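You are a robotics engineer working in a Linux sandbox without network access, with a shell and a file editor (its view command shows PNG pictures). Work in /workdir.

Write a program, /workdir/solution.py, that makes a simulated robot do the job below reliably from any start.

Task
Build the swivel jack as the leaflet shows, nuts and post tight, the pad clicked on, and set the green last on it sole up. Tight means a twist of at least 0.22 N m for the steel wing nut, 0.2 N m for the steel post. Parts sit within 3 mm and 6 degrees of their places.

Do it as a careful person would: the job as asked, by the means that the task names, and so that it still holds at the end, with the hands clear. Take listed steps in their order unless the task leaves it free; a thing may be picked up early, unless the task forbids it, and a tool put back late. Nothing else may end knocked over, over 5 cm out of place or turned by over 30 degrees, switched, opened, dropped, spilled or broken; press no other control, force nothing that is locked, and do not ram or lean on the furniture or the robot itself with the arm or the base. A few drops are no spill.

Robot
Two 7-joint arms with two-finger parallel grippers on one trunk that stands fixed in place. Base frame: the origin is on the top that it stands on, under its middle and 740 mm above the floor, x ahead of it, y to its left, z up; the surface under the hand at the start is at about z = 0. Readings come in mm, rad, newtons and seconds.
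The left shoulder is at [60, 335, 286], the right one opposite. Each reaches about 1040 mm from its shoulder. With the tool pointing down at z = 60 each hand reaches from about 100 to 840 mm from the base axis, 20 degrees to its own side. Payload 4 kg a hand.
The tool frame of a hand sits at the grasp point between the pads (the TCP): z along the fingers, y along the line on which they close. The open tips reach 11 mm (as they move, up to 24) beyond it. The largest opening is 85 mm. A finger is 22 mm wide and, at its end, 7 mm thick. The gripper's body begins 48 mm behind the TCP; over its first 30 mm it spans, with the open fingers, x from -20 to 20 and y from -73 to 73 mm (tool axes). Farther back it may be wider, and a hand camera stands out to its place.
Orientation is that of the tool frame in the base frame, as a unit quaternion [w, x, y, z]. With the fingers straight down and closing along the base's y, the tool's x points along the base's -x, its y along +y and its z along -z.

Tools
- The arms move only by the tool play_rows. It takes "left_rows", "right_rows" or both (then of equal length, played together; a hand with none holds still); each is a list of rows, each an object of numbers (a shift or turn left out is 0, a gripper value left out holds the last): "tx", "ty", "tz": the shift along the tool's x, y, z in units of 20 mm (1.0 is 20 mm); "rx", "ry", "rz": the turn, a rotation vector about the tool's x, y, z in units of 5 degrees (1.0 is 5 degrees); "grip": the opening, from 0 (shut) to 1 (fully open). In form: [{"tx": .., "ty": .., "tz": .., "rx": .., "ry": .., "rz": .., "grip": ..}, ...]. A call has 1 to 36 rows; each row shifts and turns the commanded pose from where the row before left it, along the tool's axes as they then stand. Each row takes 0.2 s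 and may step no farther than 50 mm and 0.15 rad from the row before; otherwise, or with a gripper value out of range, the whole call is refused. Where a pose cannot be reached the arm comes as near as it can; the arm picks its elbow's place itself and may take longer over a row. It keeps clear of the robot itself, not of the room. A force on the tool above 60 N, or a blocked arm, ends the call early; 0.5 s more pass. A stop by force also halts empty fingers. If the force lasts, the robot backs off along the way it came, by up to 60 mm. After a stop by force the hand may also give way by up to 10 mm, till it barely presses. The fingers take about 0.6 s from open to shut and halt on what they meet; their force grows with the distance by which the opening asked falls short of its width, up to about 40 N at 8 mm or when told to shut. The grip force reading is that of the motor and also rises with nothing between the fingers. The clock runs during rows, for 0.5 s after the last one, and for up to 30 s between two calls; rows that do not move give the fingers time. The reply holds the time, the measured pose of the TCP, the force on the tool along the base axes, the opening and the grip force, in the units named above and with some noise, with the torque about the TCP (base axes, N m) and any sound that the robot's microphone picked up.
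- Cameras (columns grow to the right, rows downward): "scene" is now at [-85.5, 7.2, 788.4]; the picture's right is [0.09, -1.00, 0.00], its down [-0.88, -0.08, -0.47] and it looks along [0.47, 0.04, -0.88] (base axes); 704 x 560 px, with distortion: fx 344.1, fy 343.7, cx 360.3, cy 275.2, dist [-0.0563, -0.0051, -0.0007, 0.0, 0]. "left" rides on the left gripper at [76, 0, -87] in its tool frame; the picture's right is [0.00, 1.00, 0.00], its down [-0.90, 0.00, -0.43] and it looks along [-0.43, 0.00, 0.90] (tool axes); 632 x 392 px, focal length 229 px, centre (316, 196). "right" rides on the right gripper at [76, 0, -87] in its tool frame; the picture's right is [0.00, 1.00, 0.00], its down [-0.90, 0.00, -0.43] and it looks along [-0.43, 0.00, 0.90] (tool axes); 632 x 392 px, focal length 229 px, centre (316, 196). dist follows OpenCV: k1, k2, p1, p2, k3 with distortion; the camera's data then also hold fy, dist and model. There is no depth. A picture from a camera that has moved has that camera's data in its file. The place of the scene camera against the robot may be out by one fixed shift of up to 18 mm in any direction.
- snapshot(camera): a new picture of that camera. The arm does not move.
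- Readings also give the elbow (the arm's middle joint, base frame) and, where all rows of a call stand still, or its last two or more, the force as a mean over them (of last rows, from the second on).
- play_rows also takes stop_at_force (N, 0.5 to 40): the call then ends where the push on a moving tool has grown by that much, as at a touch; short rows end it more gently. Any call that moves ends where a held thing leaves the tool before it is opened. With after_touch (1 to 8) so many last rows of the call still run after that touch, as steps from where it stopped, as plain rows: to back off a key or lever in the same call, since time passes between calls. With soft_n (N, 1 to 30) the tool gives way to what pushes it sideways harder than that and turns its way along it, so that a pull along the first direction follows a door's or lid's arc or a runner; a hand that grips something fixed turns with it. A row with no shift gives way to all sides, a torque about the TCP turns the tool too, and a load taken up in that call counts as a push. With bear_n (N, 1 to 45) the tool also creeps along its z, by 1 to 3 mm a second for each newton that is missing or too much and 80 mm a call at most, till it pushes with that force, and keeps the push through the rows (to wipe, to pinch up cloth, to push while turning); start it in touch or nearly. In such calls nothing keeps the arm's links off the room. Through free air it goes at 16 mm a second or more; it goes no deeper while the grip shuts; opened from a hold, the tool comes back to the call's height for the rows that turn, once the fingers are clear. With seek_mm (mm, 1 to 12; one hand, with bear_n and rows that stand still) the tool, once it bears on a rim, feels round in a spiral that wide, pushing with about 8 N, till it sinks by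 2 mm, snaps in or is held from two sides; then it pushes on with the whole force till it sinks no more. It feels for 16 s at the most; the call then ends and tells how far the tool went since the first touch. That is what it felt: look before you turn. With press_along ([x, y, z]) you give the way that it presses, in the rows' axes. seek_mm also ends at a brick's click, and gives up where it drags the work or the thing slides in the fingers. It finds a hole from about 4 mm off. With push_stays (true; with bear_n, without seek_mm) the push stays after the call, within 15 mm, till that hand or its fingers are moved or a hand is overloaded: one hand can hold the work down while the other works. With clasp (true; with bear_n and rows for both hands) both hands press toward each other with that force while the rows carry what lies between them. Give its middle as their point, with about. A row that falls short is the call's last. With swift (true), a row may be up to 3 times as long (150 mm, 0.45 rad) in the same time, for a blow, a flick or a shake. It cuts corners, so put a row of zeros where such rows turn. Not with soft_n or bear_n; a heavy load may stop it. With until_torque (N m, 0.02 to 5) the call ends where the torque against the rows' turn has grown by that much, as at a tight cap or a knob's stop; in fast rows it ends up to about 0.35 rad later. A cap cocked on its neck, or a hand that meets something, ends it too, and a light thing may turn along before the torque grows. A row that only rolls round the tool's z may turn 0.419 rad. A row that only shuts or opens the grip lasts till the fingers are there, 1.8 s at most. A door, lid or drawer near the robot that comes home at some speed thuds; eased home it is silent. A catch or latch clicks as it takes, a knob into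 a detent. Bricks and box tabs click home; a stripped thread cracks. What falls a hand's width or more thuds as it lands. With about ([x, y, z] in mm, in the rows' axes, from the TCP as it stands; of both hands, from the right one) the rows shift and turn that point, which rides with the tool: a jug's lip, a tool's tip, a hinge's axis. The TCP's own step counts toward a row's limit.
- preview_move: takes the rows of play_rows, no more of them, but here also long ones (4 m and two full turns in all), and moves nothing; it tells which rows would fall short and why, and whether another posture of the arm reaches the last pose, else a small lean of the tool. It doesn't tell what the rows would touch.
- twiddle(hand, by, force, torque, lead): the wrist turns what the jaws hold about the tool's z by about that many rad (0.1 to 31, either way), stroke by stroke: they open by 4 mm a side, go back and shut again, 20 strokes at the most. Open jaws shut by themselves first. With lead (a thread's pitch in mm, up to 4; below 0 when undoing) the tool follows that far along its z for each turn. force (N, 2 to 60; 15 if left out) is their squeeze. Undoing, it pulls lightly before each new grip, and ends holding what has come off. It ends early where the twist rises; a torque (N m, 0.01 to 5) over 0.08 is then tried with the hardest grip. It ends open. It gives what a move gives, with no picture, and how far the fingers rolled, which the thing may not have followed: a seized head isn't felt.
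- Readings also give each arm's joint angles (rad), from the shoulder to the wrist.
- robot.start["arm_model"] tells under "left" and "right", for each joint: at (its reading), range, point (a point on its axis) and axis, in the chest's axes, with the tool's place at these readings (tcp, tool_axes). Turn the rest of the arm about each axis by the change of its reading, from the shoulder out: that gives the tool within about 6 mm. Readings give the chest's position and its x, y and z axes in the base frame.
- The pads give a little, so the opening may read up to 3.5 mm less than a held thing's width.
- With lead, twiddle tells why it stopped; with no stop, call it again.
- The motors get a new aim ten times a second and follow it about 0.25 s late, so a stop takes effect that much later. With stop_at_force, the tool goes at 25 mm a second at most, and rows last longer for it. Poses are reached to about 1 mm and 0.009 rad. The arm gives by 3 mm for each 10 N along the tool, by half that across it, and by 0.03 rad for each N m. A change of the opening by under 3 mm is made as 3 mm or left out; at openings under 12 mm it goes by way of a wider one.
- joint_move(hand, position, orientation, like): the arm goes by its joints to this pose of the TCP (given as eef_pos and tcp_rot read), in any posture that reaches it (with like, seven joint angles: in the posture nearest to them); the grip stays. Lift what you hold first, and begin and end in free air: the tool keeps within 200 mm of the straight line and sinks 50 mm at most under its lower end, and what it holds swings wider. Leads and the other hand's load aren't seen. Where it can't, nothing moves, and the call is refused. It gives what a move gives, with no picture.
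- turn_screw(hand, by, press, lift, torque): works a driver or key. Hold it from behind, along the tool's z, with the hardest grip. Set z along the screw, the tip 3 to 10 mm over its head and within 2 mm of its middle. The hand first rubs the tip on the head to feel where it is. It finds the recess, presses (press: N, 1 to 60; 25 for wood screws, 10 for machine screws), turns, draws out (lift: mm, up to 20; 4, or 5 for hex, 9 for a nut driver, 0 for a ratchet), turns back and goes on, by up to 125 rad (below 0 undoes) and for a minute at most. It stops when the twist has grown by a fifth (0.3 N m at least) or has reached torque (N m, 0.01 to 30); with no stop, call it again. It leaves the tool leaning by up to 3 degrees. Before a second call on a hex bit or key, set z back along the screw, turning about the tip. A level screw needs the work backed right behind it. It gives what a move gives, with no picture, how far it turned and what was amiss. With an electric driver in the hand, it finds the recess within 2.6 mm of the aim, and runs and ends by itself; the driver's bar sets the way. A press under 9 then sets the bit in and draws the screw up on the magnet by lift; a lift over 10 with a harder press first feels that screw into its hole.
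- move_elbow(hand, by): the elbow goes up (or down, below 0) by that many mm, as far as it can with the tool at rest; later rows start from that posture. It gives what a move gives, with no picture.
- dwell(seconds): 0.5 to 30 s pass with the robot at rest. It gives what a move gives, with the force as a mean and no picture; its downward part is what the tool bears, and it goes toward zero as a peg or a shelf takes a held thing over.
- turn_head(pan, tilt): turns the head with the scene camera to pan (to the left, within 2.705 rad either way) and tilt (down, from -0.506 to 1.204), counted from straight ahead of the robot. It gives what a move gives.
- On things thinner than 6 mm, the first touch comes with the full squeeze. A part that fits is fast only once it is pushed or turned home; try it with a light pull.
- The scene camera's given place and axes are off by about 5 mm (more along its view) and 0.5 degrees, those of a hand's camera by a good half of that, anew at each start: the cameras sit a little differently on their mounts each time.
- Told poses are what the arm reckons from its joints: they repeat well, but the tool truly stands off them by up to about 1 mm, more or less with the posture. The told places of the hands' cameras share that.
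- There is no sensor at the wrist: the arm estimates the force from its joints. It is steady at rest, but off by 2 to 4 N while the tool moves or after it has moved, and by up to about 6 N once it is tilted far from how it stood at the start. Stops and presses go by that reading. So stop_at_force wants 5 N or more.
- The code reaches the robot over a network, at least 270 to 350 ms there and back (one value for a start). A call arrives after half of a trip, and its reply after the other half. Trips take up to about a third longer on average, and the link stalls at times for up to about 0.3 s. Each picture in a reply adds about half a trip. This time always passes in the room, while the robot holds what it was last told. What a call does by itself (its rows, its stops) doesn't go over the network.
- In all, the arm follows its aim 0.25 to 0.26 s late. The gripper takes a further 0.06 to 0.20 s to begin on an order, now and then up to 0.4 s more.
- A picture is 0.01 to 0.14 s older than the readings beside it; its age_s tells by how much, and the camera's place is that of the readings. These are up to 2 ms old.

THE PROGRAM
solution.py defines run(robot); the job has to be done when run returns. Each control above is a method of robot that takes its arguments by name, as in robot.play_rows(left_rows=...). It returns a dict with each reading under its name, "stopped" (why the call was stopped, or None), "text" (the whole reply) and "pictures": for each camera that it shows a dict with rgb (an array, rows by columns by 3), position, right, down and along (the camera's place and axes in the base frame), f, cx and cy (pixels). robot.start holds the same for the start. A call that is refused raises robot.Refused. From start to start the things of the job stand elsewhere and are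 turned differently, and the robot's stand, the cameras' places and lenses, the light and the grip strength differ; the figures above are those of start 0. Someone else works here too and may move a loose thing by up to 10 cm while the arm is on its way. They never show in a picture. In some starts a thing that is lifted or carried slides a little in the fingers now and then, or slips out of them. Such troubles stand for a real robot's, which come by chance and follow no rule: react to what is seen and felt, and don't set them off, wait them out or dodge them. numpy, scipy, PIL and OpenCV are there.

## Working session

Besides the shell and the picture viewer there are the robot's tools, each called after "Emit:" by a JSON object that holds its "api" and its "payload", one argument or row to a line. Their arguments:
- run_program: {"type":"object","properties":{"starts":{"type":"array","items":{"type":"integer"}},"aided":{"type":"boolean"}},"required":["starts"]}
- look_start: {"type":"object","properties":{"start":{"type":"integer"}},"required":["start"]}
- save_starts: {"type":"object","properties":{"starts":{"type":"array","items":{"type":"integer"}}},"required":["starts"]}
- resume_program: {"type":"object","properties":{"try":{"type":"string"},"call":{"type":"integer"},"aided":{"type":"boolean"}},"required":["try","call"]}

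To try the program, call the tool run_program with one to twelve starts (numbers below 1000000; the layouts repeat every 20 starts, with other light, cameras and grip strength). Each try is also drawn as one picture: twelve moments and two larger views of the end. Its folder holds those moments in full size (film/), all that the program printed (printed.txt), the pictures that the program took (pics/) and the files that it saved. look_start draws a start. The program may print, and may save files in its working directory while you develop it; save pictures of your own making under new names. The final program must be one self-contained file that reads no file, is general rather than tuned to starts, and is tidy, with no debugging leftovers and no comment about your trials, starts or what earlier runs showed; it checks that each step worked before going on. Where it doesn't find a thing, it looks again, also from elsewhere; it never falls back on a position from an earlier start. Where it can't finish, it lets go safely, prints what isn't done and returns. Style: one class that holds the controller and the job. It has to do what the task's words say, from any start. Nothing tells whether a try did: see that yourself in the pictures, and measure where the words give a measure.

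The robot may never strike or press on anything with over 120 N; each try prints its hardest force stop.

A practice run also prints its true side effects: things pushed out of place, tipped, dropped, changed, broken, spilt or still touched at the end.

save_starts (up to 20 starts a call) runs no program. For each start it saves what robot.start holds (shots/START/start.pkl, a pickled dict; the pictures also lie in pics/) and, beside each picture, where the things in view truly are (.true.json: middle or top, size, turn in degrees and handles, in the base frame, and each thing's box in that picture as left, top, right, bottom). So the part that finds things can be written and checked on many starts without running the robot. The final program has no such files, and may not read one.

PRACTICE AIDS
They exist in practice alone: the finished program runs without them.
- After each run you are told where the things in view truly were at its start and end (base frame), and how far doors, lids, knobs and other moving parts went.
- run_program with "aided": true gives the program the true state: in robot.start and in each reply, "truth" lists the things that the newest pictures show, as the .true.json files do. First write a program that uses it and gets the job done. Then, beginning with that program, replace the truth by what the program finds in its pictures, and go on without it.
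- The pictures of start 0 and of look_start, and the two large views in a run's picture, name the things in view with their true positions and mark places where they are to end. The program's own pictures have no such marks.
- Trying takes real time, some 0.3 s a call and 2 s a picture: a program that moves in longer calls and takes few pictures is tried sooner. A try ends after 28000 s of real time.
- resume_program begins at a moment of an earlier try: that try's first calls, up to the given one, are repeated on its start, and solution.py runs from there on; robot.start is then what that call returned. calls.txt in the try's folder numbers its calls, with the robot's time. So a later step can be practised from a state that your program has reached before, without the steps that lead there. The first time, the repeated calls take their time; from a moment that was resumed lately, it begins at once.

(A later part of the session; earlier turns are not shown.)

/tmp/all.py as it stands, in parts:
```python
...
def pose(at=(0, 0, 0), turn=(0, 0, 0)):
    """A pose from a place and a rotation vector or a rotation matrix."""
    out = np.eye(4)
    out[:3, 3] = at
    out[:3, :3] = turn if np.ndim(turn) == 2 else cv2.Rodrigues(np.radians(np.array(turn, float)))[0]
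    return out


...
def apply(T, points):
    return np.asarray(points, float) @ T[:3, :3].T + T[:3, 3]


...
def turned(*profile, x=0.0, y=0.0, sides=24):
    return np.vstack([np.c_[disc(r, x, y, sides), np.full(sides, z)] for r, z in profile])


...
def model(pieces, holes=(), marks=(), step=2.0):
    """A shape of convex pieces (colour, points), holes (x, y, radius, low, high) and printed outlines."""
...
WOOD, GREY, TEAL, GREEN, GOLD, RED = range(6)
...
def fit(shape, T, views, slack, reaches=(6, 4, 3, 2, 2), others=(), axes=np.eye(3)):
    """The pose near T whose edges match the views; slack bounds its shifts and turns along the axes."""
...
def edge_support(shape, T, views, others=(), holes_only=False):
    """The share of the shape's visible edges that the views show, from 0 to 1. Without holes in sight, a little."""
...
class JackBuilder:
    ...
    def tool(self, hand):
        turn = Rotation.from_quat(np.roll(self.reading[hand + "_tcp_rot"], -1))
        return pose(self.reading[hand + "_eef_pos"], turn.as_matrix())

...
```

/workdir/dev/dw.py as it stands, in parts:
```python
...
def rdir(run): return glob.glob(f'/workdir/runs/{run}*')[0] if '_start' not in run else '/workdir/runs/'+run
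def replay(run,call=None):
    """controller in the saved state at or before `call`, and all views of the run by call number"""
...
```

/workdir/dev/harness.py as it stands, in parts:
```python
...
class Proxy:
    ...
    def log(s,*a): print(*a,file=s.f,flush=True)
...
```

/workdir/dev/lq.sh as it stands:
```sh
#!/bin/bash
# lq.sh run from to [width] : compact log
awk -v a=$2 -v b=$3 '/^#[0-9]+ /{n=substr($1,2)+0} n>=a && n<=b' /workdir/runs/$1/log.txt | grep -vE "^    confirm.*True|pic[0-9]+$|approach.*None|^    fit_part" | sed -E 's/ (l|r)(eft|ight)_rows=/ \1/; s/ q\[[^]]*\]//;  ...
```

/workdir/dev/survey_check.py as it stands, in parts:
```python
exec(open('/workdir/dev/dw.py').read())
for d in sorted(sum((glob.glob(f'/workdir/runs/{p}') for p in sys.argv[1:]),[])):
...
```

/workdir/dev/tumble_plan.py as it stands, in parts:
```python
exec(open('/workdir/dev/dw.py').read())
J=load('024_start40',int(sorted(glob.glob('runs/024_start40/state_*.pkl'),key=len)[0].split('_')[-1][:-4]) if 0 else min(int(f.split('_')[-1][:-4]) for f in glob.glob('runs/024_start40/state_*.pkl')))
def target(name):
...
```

View /workdir/view/a.png

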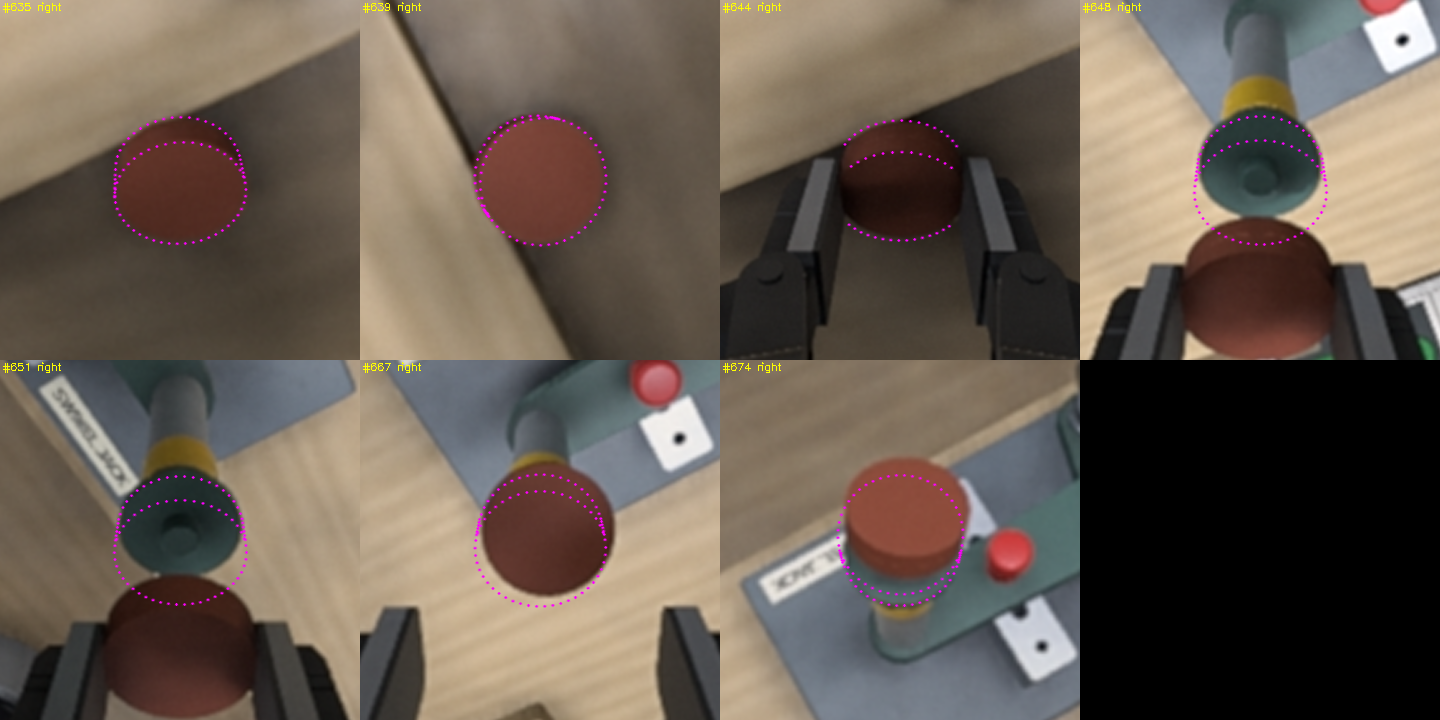

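```bash
cd /workdir; for d in runs/024_start4[0-7] runs/027_start7[1345689]; do awk '/fit_part saddle done/{f=1} /fit_part pad done/{f=0} f' $d/log.txt | grep -E "held pad|regard pad|lower h|bear_n|refit pad" | sed -E 's/.*held pad (w[0-9.]+).*seems/\1 seems/; s/ turn.*//; s/.*regard pad (SLID|still).*/\1/; s/.*lower (h=[-0-9.]+).*/\1/; s/.*bear_n=([0-9]+).* p\[[^,]*,[^,]*, ([0-9.]+)\].*(snap).*/\1N:\2 SNAP/; s/.*bear_n=([0-9]+).* p\[[^,]*,[^,]*, ([0-9.]+)\].*/\1N:\2/; s/.*refit pad.*sup/sup/; s/  +/ /g' | tr '\n' ' '; echo; done; for r in 70 71 73 74 75 76 78 79; do echo "-- $r"; grep -E "SLID|take .*False|put_down|shift|perch|rescue|tell_sides|seated.*False|screw_on.*False|slide_in.*False|start_in.*False|ease_on.*False|left the tool|blocked|thud|seek_mm" runs/027_start$r/log.txt | sed -E 's/  +/ /g' | cut -c1-110; done
```

```text
w34.4 seems [-3.2 -0.5 5.2] still h=1.7 h=0.7 15N:194.4 28N:193.1 SNAP sup0.62 
w34.4 seems [-3.4 0.1 5.6] still h=2.0 h=0.3 15N:193.8 28N:192.8 SNAP sup0.46 
w34.0 seems [-2.7 0.2 3.9] still h=1.4 h=-0.5 15N:193.5 28N:193.2 45N:192.3 SNAP sup0.40 
w33.9 seems [-3.3 0. 5.2] still h=1.2 h=0.2 15N:194.0 28N:193.0 SNAP sup0.56 
w34.4 seems [-3.7 -0.5 6.1] still h=1.8 h=0.2 15N:193.8 28N:193.5 45N:192.5 SNAP sup0.49 
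w34.3 seems [-3.2 0.2 4.4] still h=1.5 h=0.4 15N:194.3 28N:193.0 SNAP sup0.62 
w34.0 seems [-3.2 -0.1 6. ] still h=2.0 h=0.5 15N:194.1 28N:192.9 SNAP sup0.44 
w34.3 seems [-3.2 0.3 5.7] still h=2.2 h=-0.4 15N:193.2 28N:193.0 45N:192.0 SNAP sup0.50 
w33.9 seems [-3.5 -0. 6. ] still h=2.1 h=0.2 15N:194.0 28N:193.9 45N:192.8 SNAP sup0.60 
w34.1 seems [-3.3 -0.3 4.9] still h=2.0 h=0.1 15N:194.0 28N:193.9 45N:192.7 SNAP sup0.44 
w34.4 seems [-2.3 -0.4 5.3] still h=2.2 h=-0.5 15N:193.5 28N:193.2 45N:192.1 SNAP sup0.58 
w34.4 seems [-2.2 -0.2 4.2] still h=1.7 h=0.4 15N:194.1 28N:193.0 SNAP sup0.50 
w33.9 seems [-3.3 -0. 5.2] still h=2.4 h=0.0 15N:193.6 28N:192.7 SNAP sup0.53 
w34.6 seems [-2.7 -0.9 4.9] still h=2.1 h=0.1 15N:193.8 28N:193.6 45N:192.2 SNAP sup0.51 
w34.5 seems [-0.8 0.8 2.4] w34.5 seems [-3.1 -0.5 5.5] still h=2.0 h=0.2 15N:194.0 28N:193.6 45N:192.8 SNAP sup0.44 
-- 70
 put_down left -> None 
 shift <wing nut [246.8 -91.1 20.4 59.4 -82.9 -82.9] s0.38> -> None 
 put_down left -> None 
 shift <wing nut [230.8 -78. 20.4 87. 27.3 27.3] s0.49> -> None 
 regard pad SLID [-2.6 -0.7 4.9] turn -2.3 sup 0.54
-- 71
 regard swivel arm SLID [-1.1 0. 1.2] turn 0.2 sup 0.47
#376 t759 c0 right_rows=15 p[282.8, 10.1, 177.9] F[0.3, -0.4, 1.2] M[0.06, 0.0, -0.13] w0.0 g30.2 q[1.1, 0.4, 
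 rescue right <collar [282.4 8.9 151.6 -0.2 0.3 -0. ] s0.52> . -> False 
#390 t780 c0 right_rows=12 p[295.2, 71.3, 142.3] F[0.2, -0.1, 0.2] M[0.14, 0.04, -0.17] w19.9 g0.0 q[1.4, 0.6,
 rescue right <collar [295.2 71.2 116.9 -0.1 -0.4 0.3] s0.51> . -> False 
#423 t828 c0 right_rows=30 p[444.9, -197.3, 86.0] F[-3.5, 1.2, 0.4] M[-0.09, -0.37, -0.5] w0.0 g31.8 q[-0.9, 1
 rescue right <index pin [ 456.6 -139.2 70.1 77.2 63.4 -78.1] s0.51> . -> False 
#456 t894 c0 right_rows=3 bear_n=10 seek_mm=3 p[250.7, 196.0, 101.7] F[0.1, 0.1, 1.0] M[-0.19, 0.07, 0.03] w17
 regard brass pin SLID [-0.8 -0.9 0.2] turn -2.7 sup 0.56
#550 t1097 c0 right_rows=3 bear_n=14 seek_mm=4 p[254.0, 274.6, 130.6] F[-0.8, 2.6, 2.7] M[-0.25, 0.11, 0.03] w
-- 73
 regard index block SLID [-0.9 -1.2 -0.1] turn -0.4 sup 0.58
#377 t796 c0 left_rows=3 bear_n=14 seek_mm=4 p[299.5, 183.3, 66.9] F[-0.3, -0.4, 1.9] M[0.09, 0.09, 0.09] w38.
 regard post SLID [-0.6 1.2 0.3] turn 0.2 sup 0.59
 regard spacer SLID [ 1. -0.8 0. ] turn -0.8 sup 0.48
-- 74
 tell_sides left <index block [ 372.1 586.8 25.8 -104. 67.7 90.3] s0.28> . -> None 
 tell_sides left <index block [365.3 599.9 36.7 144.8 -78.8 2. ] s0.42> . -> None 
 put_down left -> None 
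 shift <wing nut [366.4 -21.1 20.3 63.2 -78. -78. ] s0.45> -> None 
-- 75
 regard washer SLID [-1.1 -0.3 -1.1] turn -1.8 sup 0.68
 regard brass pin SLID [-1.4 1.4 -0.5] turn -2.5 sup 0.49
-- 76
#64 t124 c0 left_rows=8 stop_at_force=14 p[304.0, 207.7, 75.1] F[1.5, 0.1, -0.6] M[0.04, 0.25, 0.07] w41.6 g0.
 take <spindle foot [303.5 208.1 12.1 -0. -0.1 89.9] s0.31> <plan left c0.9 at[303.5 208.1 34.7] lean0 slant0 
 put_down left -> None 
 regard washer SLID [-1.4 -1. 1.6] turn -1.6 sup 0.71
 regard wing nut SLID [-1. -0.4 -0.3] turn -1.5 sup 0.44
#427 t879 c0 right_rows=3 bear_n=14 seek_mm=4 p[302.8, 17.3, 82.2] F[9.4, -7.6, 3.6] M[0.3, -0.57, -0.49] w35.
#429 t893 c0 right_rows=3 bear_n=14 seek_mm=6 p[309.6, 16.8, 75.7] F[-1.8, 1.1, -2.2] M[0.05, -0.22, -0.02] w3
 regard collar SLID [-1.9 -0.1 -0.8] turn -1.0 sup 0.59
#456 t946 c0 right_rows=8 stop_at_force=14 p[400.2, -85.6, 77.7] F[-1.5, -1.0, 0.4] M[0.24, 0.01, 0.15] w0.0 g
 take <index pin [ 444.6 -67.6 61. 114.4 22.6 -115.4] s0.32> <plan right c0.8 at[399.6 -85.5 37.3] lean90 slan
#598 t1230 c0 right_rows=3 bear_n=14 seek_mm=4 p[300.3, 80.5, 130.4] F[-2.4, -1.2, 2.5] M[0.37, 0.03, 0.14] w9
-- 78
 tell_sides left <index block [345.5 415. 23.7 -60.3 60.8 73. ] s0.51> . -> None 
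 tell_sides left <index block [349.7 440.6 30.7 78.3 -76.4 60.6] s0.36> . -> None 
 put_down left -> None 
 shift <wing nut [245.6 -96.5 20.3 68.7 70.2 70.2] s0.53> -> None 
 regard swivel arm SLID [-0.6 0. 0.5] turn 0.7 sup 0.47
#420 t866 c0 left_rows=3 bear_n=14 seek_mm=4 p[298.6, 118.5, 82.0] F[1.2, 0.1, -5.4] M[0.05, 0.04, -0.08] w36.
#422 t874 c0 left_rows=3 bear_n=14 seek_mm=6 p[298.3, 118.2, 82.0] F[0.1, -1.1, -5.7] M[0.16, 0.11, -0.02] w36
 slide_in left . [299.2 119. 75. 126.7 127.7 -0.2] -> False 
 regard swivel arm SLID [-5. -0.5 2.6] turn 7.4 sup 0.50
#441 t903 c0 left_rows=14 p[361.3, -124.0, 177.8] F[-0.8, 1.7, -0.6] M[-0.25, 0.08, 0.06] w0.0 g38.3 q[1.4, 0.
 rescue left <collar [ 362.1 -123.5 152.1 0.6 -0. 0. ] s0.50> . -> False 
 regard post SLID [0. 0.3 1.5] turn 0.9 sup 0.54
 regard sleeve SLID [1.2 0. 1.1] turn 0.8 sup 0.58
 ease_on right . [303.4 149.3 191. 124.9 122.7 -9.5] -> False 
-- 79
 put_down left -> None 
 shift <wing nut [ 266.7 -147.5 20.3 2.4 -126.2 -126.2] s0.35> -> None 
 put_down right -> None 
 shift <wing nut [ 276.2 -132.6 20.3 78.5 -52.3 -52.3] s0.28> -> None 
 regard bearing ring SLID [-1.8 -0.9 2.1] turn -3.1 sup 0.50
#420 t883 c0 left_rows=3 bear_n=14 seek_mm=4 p[253.6, 234.3, 68.0] F[0.5, 1.3, 1.2] M[-0.25, -0.13, -0.12] w38
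 regard spacer SLID [-0.9 1. 0.9] turn -0.9 sup 0.36
#652 t1321 c0 right_rows=8 stop_at_force=14 p[434.7, -223.5, 77.7] F[0.4, -0.4, 0.4] M[0.21, 0.19, 0.12] w0.0 
 take <saddle [ 435.3 -223.5 52.4 -0.1 -0.1 0.1] s0.35> <plan right c1.0 at[ 435.1 -222.9 37.1] lean0 slant0 o
#688 t1378 c0 right_rows=13 p[328.5, 25.8, 174.6] F[-0.1, -1.0, 0.9] M[0.17, -0.09, 0.14] w8.1 g2.7 q[1.3, 0.5
 rescue right <pad [319.5 28.4 149.1 -0.1 34.9 -19.1] s0.32> . -> False 
```

```bash
cd /workdir; python3 - <<'E'
import glob,re,numpy as np,collections
D=collections.defaultdict(list)
for f in glob.glob('runs/02[47]_*/log.txt'):
    for l in open(f):
        m=re.match(r'    held (.*) w([\d.]+) in_hand \[(.*)\] seems \[(.*)\] turn (.*)',l)
        if m: D[m[1]].append([*map(float,m[4].split()),float(m[5])])
np.set_printoptions(precision=1,suppress=True)
for k,v in D.items(): print(k,len(v),np.median(v,0),np.std(v,0))
E
n=$(grep -n "shift <wing" runs/027_start78/log.txt | head -1 | cut -d: -f1); head -$n runs/027_start78/log.txt | tail -60 | grep -vE "confirm <[^w]|pic[0-9]+$" | sed -E 's/ F\[.*\] w/ w/; s/  +/ /g' | cut -c1-190 | tail -42
```

```text
index block 34 [ 1.4  0.  -1.4  0.8] [1.1 0.2 1.6 1.4]
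spindle foot 19 [-0.1  0.   0.5 -0.2] [0.1 0.  0.3 0.3]
washer 36 [-0.6  0.   1.  -0.6] [0.4 0.1 0.6 1.1]
wing nut 96 [ 0.8  0.  -1.1 -0.1] [0.9 0.2 1.  1.4]
bearing ring 17 [-1.3  0.   1.9 -1.1] [0.5 0.1 0.6 1.3]
swivel arm 18 [0.  0.  0.2 0. ] [0.1 0.  0.3 0.1]
collar 20 [-1.6  0.   2.1 -1.4] [0.6 0.1 0.8 0.5]
index pin 26 [-0.3  0.   0.4 -0.1] [1.  0.1 1.4 1.2]
post 20 [-0.6  0.   0.7 -0.4] [0.4 0.1 0.5 0.5]
brass pin 17 [ 0.2  0.1  0.4 -1.5] [0.4 0.1 0.2 1.7]
sleeve 18 [-0.1  0.   0.   0. ] [0.7 0.1 0.8 0.3]
spacer 34 [-1.4  0.   1.9 -1.2] [0.5 0.1 0.6 0.8]
saddle 18 [ 0.5  0.  -0.7  0.6] [0.3 0.  0.4 0.3]
pad 18 [-3.2 -0.2  5.2 -3.1] [0.7 0.4 0.9 1. ]
last 51 [ 0.   0.2  0.  -0.2] [0.6 0.5 0.6 0.8]
 refit wing nut [-0.5 -0.4 0. ] sup0.52
 seated <wing nut [246.6 183.2 37.5 -0. -0. 116.9] s0.38> left [247.2 183.4 37.7 -0. 0. 116.9] -> True 
 fit_part wing nut . -> <wing nut [246.6 183.2 37.5 -0. -0. 116.9] s0.38> 
===== fit_part wing nut done at call 249 t 485.4
 approach <wing nut [186.7 -66.5 8.3 68.9 69.8 69.8] s0.45> . -> None 
 approach <wing nut [186.7 -66.5 8.3 68.9 69.8 69.8] s0.45> . -> None 
 approach <wing nut [186.7 -66.5 8.3 68.9 69.8 69.8] s0.45> . -> None 
#251 t491 c0 left_rows=6 p[169.1, -66.9, 104.9] w85.1 g0.2 q[1.2, 0.5, -0.1, 1.9, 0.1, 0.7, -1.4] 
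 confirm <wing nut [186.5 -65.8 8.3 68.6 70.3 70.3] s0.45> . -> True by [-0.2 0.7 -0. ]
 press_wings left <wing nut [186.5 -65.8 8.3 68.6 70.3 70.3] s0.45> -> False 
 approach <wing nut [186.5 -65.8 8.3 68.6 70.3 70.3] s0.45> . -> None 
#254 t498 c0 left_rows=1 p[206.5, -66.2, 90.2] w85.1 g0.0 q[1.1, 0.6, -0.1, 1.9, -0.0, 0.7, -1.2] 
 confirm <wing nut [186.4 -65.6 8.3 68.7 70.2 70.2] s0.42> . -> True by [-0.1 0.3 0. ]
 press_wings left <wing nut [186.4 -65.6 8.3 68.7 70.2 70.2] s0.42> -> False 
 approach <wing nut [186.4 -65.6 8.3 68.7 70.2 70.2] s0.42> . -> None 
#257 t504 c0 left_rows=17 p[334.3, 640.2, 290.1] w85.1 g0.1 q[-0.3, 0.3, 0.8, 1.6, -0.2, 1.3, 0.2] 
#259 t509 c0 right_rows=14 p[184.8, -77.0, 172.6] w85.1 g0.1 q[0.3, 0.3, -1.0, 2.2, 0.3, 0.8, -0.6] 
 spot -> None <wing nut [186.8 -66.8 8.2 68.8 70.1 70.1] s0.57>
 approach <wing nut [186.8 -66.8 8.2 68.8 70.1 70.1] s0.57> . -> None 
 approach <wing nut [186.8 -66.8 8.2 68.8 70.1 70.1] s0.57> . -> None 
 approach <wing nut [186.8 -66.8 8.2 68.8 70.1 70.1] s0.57> . -> None 
#262 t515 c0 right_rows=6 p[166.6, -67.3, 106.3] w85.1 g0.1 q[0.7, 0.4, -0.6, 2.3, 0.4, 0.6, -1.6] 
 confirm <wing nut [186.9 -66.7 8.2 68.7 70.2 70.2] s0.56> . -> True by [0.2 0. 0. ]
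 press_wings right <wing nut [186.9 -66.7 8.2 68.7 70.2 70.2] s0.56> -> False 
 approach <wing nut [186.9 -66.7 8.2 68.7 70.2 70.2] s0.56> . -> None 
#265 t522 c0 right_rows=1 p[204.9, -65.9, 90.4] w85.1 g0.0 q[0.5, 0.5, -0.6, 2.2, 0.3, 0.6, -1.4] 
 confirm <wing nut [186.9 -66.7 8.3 68.7 70.2 70.2] s0.53> . -> True by [-0.1 0. 0. ]
 press_wings right <wing nut [186.9 -66.7 8.3 68.7 70.2 70.2] s0.53> -> False 
 approach <wing nut [186.9 -66.7 8.3 68.7 70.2 70.2] s0.53> . -> None 
#268 t528 c0 right_rows=14 p[334.5, -638.6, 289.7] w85.1 g0.0 q[-0.9, 0.3, -0.1, 1.6, 0.0, 1.3, -0.0] 
 shun left [ 192.6 -63.7 24.4 -178.5 23.5 0. ] -> None 
#270 t532 c0 left_rows=17 p[193.3, -64.4, 72.9] w47.1 g0.0 q[1.1, 0.6, -0.2, 1.9, 0.2, 0.6, -1.2] 
#271 t536 c0 left_rows=11 stop_at_force=9 p[193.6, -63.3, 23.8] w47.1 g0.0 q[1.1, 0.7, -0.1, 2.0, 0.2, 0.5, -1.2] 
#272 t538 c0 left_rows=1 p[194.3, -63.3, 24.1] w38.0 g48.8 q[1.1, 0.7, -0.1, 2.0, 0.2, 0.5, -1.2] 
 held wing nut w38.0 in_hand [ 3.7 2.3 15.8] seems [ 0.3 -0.3 -1.9] turn -0.0
#274 t541 c0 left_rows=8 stop_at_force=14 p[193.9, -63.4, 64.0] w38.0 g48.8 q[1.1, 0.6, -0.2, 1.9, 0.2, 0.6, -1.1] 
#276 t543 c0 left_rows=2 p[252.8, -93.2, 59.9] w38.0 g48.9 q[1.0, 0.7, -0.2, 1.8, 0.2, 0.7, -1.0] 
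#277 t546 c0 left_rows=9 stop_at_force=7 p[253.0, -93.1, 36.0] w38.0 g49.0 q[1.0, 0.7, -0.2, 1.8, 0.2, 0.6, -1.0] stopped in row 8 (left hand): FORCE
#278 t547 c0 left_rows=1 p[253.1, -93.1, 35.9] w47.1 g0.0 q[1.0, 0.7, -0.2, 1.8, 0.2, 0.6, -1.0] 
#279 t548 c0 left_rows=3 p[252.2, -93.1, 96.4] w47.1 g0.0 q[1.0, 0.6, -0.2, 1.7, 0.2, 0.8, -1.0] 
 put_down left -> None 
 shift <wing nut [245.6 -96.5 20.3 68.7 70.2 70.2] s0.53> -> None 
```

```bash
cd /workdir; cat > /tmp/t6.py <<'E'
exec(open('/workdir/dev/dw.py').read())
import re
data={}
for run in ['024_start40','024_start41','024_start43','024_start45','027_start71','027_start73','027_start75']:
    n=0; c=[]; last={}
    for l in open(rdir(run)+'/log.txt'):
        m=re.match(r'#(\d+) ',l)
        if m: n=int(m.group(1))
        m=re.match(r'\s+approach <(.*?) \[([^\]]*)\].*plan',l)
        if m: last[m[1]]=np.array(m[2].split(),float)
        m=re.match(r'\s+held (pad|collar|spacer|bearing ring) w',l)
        if m: c.append((m[1],n,last[m[1]]))
    J,V=replay(run,40)
    for name,n,p in c:
        if np.hypot(p[3],p[4])<3: data.setdefault(name,[]).append((V[n],pose(p[:3],p[3:])))
for name,(R,H,hole) in {'pad':(18,12,None),'collar':(16,8,8.5),'spacer':(12.5,10,5.5),'bearing ring':(20,8,8.4)}.items():
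    for r,b in product((R,R-.3),(0,.7,1.4,2.1)):
        S=model([(RED,turned((r-b,0),(r,b),(r,H-b),(r-b,H)))],[(0,0,hole,0,H)] if hole else []); out=[]
        for v,T in data[name]:
            ax=v.tool[:3,:3]; A=fit(S,T,[v],(1.5,1,.3,.2,1,.3),(6,4,3,2,2),axes=ax); B=fit(S,A,[v],(5,1,5,.2,8,.3),(5,4,3,2,2),axes=ax)
            out.append([*(ax.T@(apply(B,S.middle)-apply(A,S.middle))),edge_support(S,A,[v]),edge_support(S,B,[v])])
        print(name,r,b,np.mean(out,0),np.std(out,0)[:3])
E
python3 /tmp/t6.py
```

```text
pad 18 0 [-3.4 -0.1  4.4  0.3  0.6] [0.5 0.4 0.6]
pad 18 0.7 [-1.8 -0.1  2.8  0.5  0.6] [0.3 0.3 0.4]
pad 18 1.4 [-1.  -0.   1.8  0.5  0.6] [0.2 0.1 0.3]
pad 18 2.1 [-0.  -0.   0.7  0.4  0.6] [0.5 0.  0.3]
pad 17.7 0 [-2.3 -0.   3.   0.4  0.6] [0.5 0.2 0.5]
pad 17.7 0.7 [-0.9 -0.   1.5  0.6  0.6] [0.2 0.1 0.3]
pad 17.7 1.4 [0.  0.  0.5 0.5 0.6] [0.4 0.1 0.3]
pad 17.7 2.1 [ 0.5  0.  -0.8  0.3  0.6] [0.8 0.1 0.2]
collar 16 0 [-1.3 -0.   1.8  0.5  0.6] [0.4 0.  0.6]
collar 16 0.7 [-0.3 -0.   0.5  0.6  0.6] [0.4 0.  0.6]
collar 16 1.4 [ 0.   0.  -0.4  0.4  0.5] [0.4 0.  0.6]
collar 16 2.1 [ 0.3 -0.  -1.1  0.4  0.5] [0.4 0.  0.5]
collar 15.7 0 [-0.4  0.   0.5  0.6  0.6] [0.4 0.  0.6]
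collar 15.7 0.7 [ 0.4  0.  -0.8  0.5  0.5] [0.4 0.  0.5]
collar 15.7 1.4 [ 0.7 -0.  -1.6  0.4  0.5] [0.4 0.1 0.5]
collar 15.7 2.1 [ 0.7 -0.  -2.   0.3  0.5] [0.5 0.1 0.6]
spacer 12.5 0 [-1.2  0.   1.5  0.5  0.5] [0.4 0.  0.6]
spacer 12.5 0.7 [ 0.2  0.  -0.3  0.5  0.5] [0.4 0.  0.6]
spacer 12.5 1.4 [ 1.1  0.  -1.7  0.4  0.5] [0.3 0.1 0.6]
spacer 12.5 2.1 [ 1.8  0.  -2.8  0.4  0.4] [0.7 0.1 0.9]
spacer 12.2 0 [-0.3  0.   0.2  0.5  0.5] [0.4 0.  0.6]
spacer 12.2 0.7 [ 1.   0.  -1.6  0.4  0.5] [0.4 0.1 0.6]
spacer 12.2 1.4 [ 1.9  0.  -2.7  0.4  0.4] [0.7 0.1 1. ]
spacer 12.2 2.1 [ 2.   0.  -2.8  0.3  0.4] [1.2 0.1 1.8]
bearing ring 20 0 [-1.2  0.1  1.7  0.5  0.5] [0.5 0.1 0.6]
bearing ring 20 0.7 [-0.2  0.1  0.3  0.5  0.5] [0.4 0.1 0.7]
bearing ring 20 1.4 [ 0.2  0.1 -0.8  0.4  0.4] [0.6 0.1 1. ]
bearing ring 20 2.1 [ 0.4  0.1 -1.2  0.3  0.4] [0.8 0.1 1.3]
bearing ring 19.7 0 [-0.6  0.1  0.8  0.5  0.5] [0.4 0.1 0.6]
bearing ring 19.7 0.7 [ 0.5  0.1 -0.9  0.4  0.5] [0.5 0.1 0.8]
bearing ring 19.7 1.4 [ 0.9  0.1 -1.8  0.3  0.4] [0.7 0.1 1.2]
bearing ring 19.7 2.1 [ 0.9  0.1 -1.9  0.3  0.4] [1.  0.1 1.8]
```

```bash
cd /workdir; python3 - <<'E'
import glob,re,numpy as np,collections
D=collections.defaultdict(list)
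for f in glob.glob('runs/02[1247]_*/log.txt'):
    last=None
    for l in open(f):
        m=re.match(r'    refit (.*) \[.*sup([\d.]+)',l)
        if m: last=(m[1],float(m[2]))
        if l.startswith('    seated') and last: D[last[0]].append(last[1] if 'True' in l[-10:] else -last[1])
for k,v in D.items(): print(k,len(v),sorted(v)[:7],np.median(v))
E
dev/lq.sh 027_start78 412 432 150; dev/lq.sh 027_start76 420 432 150
```

```text
index block 27 [0.32, 0.35, 0.35, 0.36, 0.37, 0.4, 0.4] 0.46
spindle foot 27 [0.19, 0.24, 0.26, 0.27, 0.28, 0.28, 0.28] 0.32
washer 53 [0.27, 0.29, 0.32, 0.35, 0.35, 0.38, 0.39] 0.62
wing nut 51 [0.27, 0.28, 0.29, 0.32, 0.36, 0.37, 0.37] 0.46
bearing ring 31 [-0.33, -0.33, -0.31, -0.29, -0.28, -0.27, 0.44] 0.56
swivel arm 25 [0.2, 0.27, 0.31, 0.31, 0.32, 0.32, 0.34] 0.42
collar 25 [0.29, 0.29, 0.32, 0.35, 0.38, 0.39, 0.39] 0.44
index pin 25 [0.28, 0.29, 0.29, 0.34, 0.35, 0.35, 0.39] 0.44
post 24 [0.22, 0.29, 0.29, 0.31, 0.32, 0.33, 0.35] 0.4
brass pin 24 [0.12, 0.2, 0.3, 0.34, 0.34, 0.35, 0.36] 0.42
sleeve 24 [0.29, 0.37, 0.38, 0.38, 0.39, 0.39, 0.41] 0.45
spacer 48 [0.22, 0.27, 0.3, 0.31, 0.32, 0.34, 0.38] 0.44
saddle 24 [0.36, 0.37, 0.39, 0.39, 0.4, 0.4, 0.41] 0.5
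pad 24 [0.14, 0.4, 0.44, 0.44, 0.44, 0.46, 0.48] 0.52
 held swivel arm w36.1 in_hand [-3.2 0.8 -26.3] seems [0. -0. 0.] turn -0.0
#413 t840 l9 sf=14 p[455.0,133.8,76.5] F[0.6,1.1,-7.6] Mz0.01 w36.1 
 take -> True 
#415 t848 l33 p[297.7,118.6,140.1] F[1.1,0.4,-7.2] Mz0.03 w36.1 
 regard swivel arm SLID [-0.6 0. 0.5] turn 0.7 sup 0.47
 refit_bed [0.6 0.3 -0.2] yaw-0.07 sup0.61 True
 refit spindle foot [0.3 ] sup0.42
#417 t850 l3 p[299.2,118.8,107.9] F[-0.9,1.1,-7.0] Mz0.01 w36.1 
#418 t854 l12 sf=9 p[300.0,119.0,82.1] F[0.5,-1.2,-5.6] Mz0.12 w36.1 r12 FORCE
 lower h=7.1 of 31 off(tool) [-0.1 0.8]
#419 t854 l1 p[299.7,118.8,83.8] F[1.0,0.6,-8.0] Mz0.16 w36.1 
#420 t866 l3 bear_n=14 seek_mm=4 p[298.6,118.5,82.0] F[1.2,0.1,-5.4] Mz-0.08 w36.1 the left tool went since the first touch: [-1.4,-0.3,0.1] r3 it san
#421 t867 l1 p[298.9,118.6,83.5] F[-0.3,0.7,-6.6] Mz-0.09 w36.1 
#422 t874 l3 bear_n=14 seek_mm=6 p[298.3,118.2,82.0] F[0.1,-1.1,-5.7] Mz-0.02 w36.1 the left tool went since the first touch: [-0.4,-0.2,0.0] r3 it sa
 slide_in left . [299.2 119. 75. 126.7 127.7 -0.2] -> False 
#423 t876 l10 sf=14 p[298.1,118.8,127.8] F[0.7,1.9,-7.8] Mz-0.04 w36.1 
 shun left [299.2 119. 75. 126.7 127.7 -0.2] -> None 
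#425 t878 l1 p[299.5,119.4,142.1] F[-0.4,1.2,-7.8] Mz-0.04 w36.1 
 regard swivel arm SLID [-5. -0.5 2.6] turn 7.4 sup 0.50
 refit_bed [-0.2 -0.1 0. ] yaw0.02 sup0.61 True
 refit spindle foot [0.1 ] sup0.44
#427 t880 l3 p[298.6,121.5,109.9] F[-0.4,1.6,-7.1] Mz0.13 w36.1 
#428 t883 l12 sf=9 p[300.1,120.6,76.9] F[0.9,3.5,-4.7] Mz0.14 w36.1 
 lower h=0.3 of 31 off(tool) [-0.3 0.6]
 slide_in left . [299.5 120.8 76.6 122.6 124.1 -8.1] -> True 
#429 t884 l1 p[300.1,120.7,75.4] F[-0.3,1.7,0.3] Mz0.25 w45.6 
#430 t886 l4 p[300.0,120.8,152.1] F[-0.3,1.3,-1.5] Mz0.14 w45.6 
 refit_bed [0.3 0.4 0. ] yaw0.02 sup0.58 True
 refit swivel arm [0. -0.1 -0. ] sup0.42
 seated <swivel arm [300. 183. 49.9 -89.7] s0.22> left [299.8 182.7 49.8 -89.7] -> True 
===== fit_part swivel arm done at call 431 t 886.1
#420 t852 r8 sf=14 p[477.4,-38.9,77.8] F[-1.2,-1.4,-4.5] Mz0.02 w35.8 
 take -> True 
#422 t855 r8 p[300.1,17.2,143.2] F[-1.5,-0.5,-3.9] Mz0.06 w35.8 
 regard swivel arm still [-0.2 0.5 0.3] turn 0.0 sup 0.43
 refit_bed [0.1 -0.1 -0.1] yaw0.01 sup0.58 True
 refit spindle foot [0.1 -0.1 0. ] sup0.33
#424 t857 r3 p[300.3,17.8,109.7] F[-1.4,-0.3,-3.3] Mz0.21 w35.8 
#425 t860 r12 sf=9 p[299.9,17.6,82.9] F[-0.3,-0.5,-3.1] Mz0.05 w35.8 r12 FORCE
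 lower h=7.2 of 31 off(tool) [-0.2 -0.2]
#426 t862 r1 p[300.3,17.2,83.8] F[-0.8,-3.1,-4.1] Mz0.04 w35.8 
#427 t879 r3 bear_n=14 seek_mm=4 p[302.8,17.3,82.2] F[9.4,-7.6,3.6] Mz-0.49 w35.8 the right tool went since the first touch: [2.4,0.0,-0.1]
#428 t880 r1 p[302.5,17.3,82.3] F[8.8,-6.7,1.6] Mz-0.57 w35.8 
#429 t893 r3 bear_n=14 seek_mm=6 p[309.6,16.8,75.7] F[-1.8,1.1,-2.2] Mz-0.02 w35.8 the right tool went since the first touch: [7.1,-0.6,-6.8] r3 it sa
 slide_in right . [300.1 17.8 75.7 -126.6 -127.8 -0.2] -> True 
#430 t894 r1 p[309.7,16.9,75.9] F[-3.3,-0.3,2.2] Mz0.03 w45.4 
#431 t896 r4 p[309.3,16.8,151.7] F[-2.3,-0.7,0.1] Mz0.09 w45.1 
 refit_bed [-0.2 ] yaw0.03 sup0.59 True
 refit swivel arm [-0. -0.1 -0. ] sup0.38
 seated <swivel arm [299.8 81.7 49.9 -81.9] s0.35> right [300. 81.7 49.9 -81.2] -> True 
===== fit_part swivel arm done at call 432 t 896.1
```

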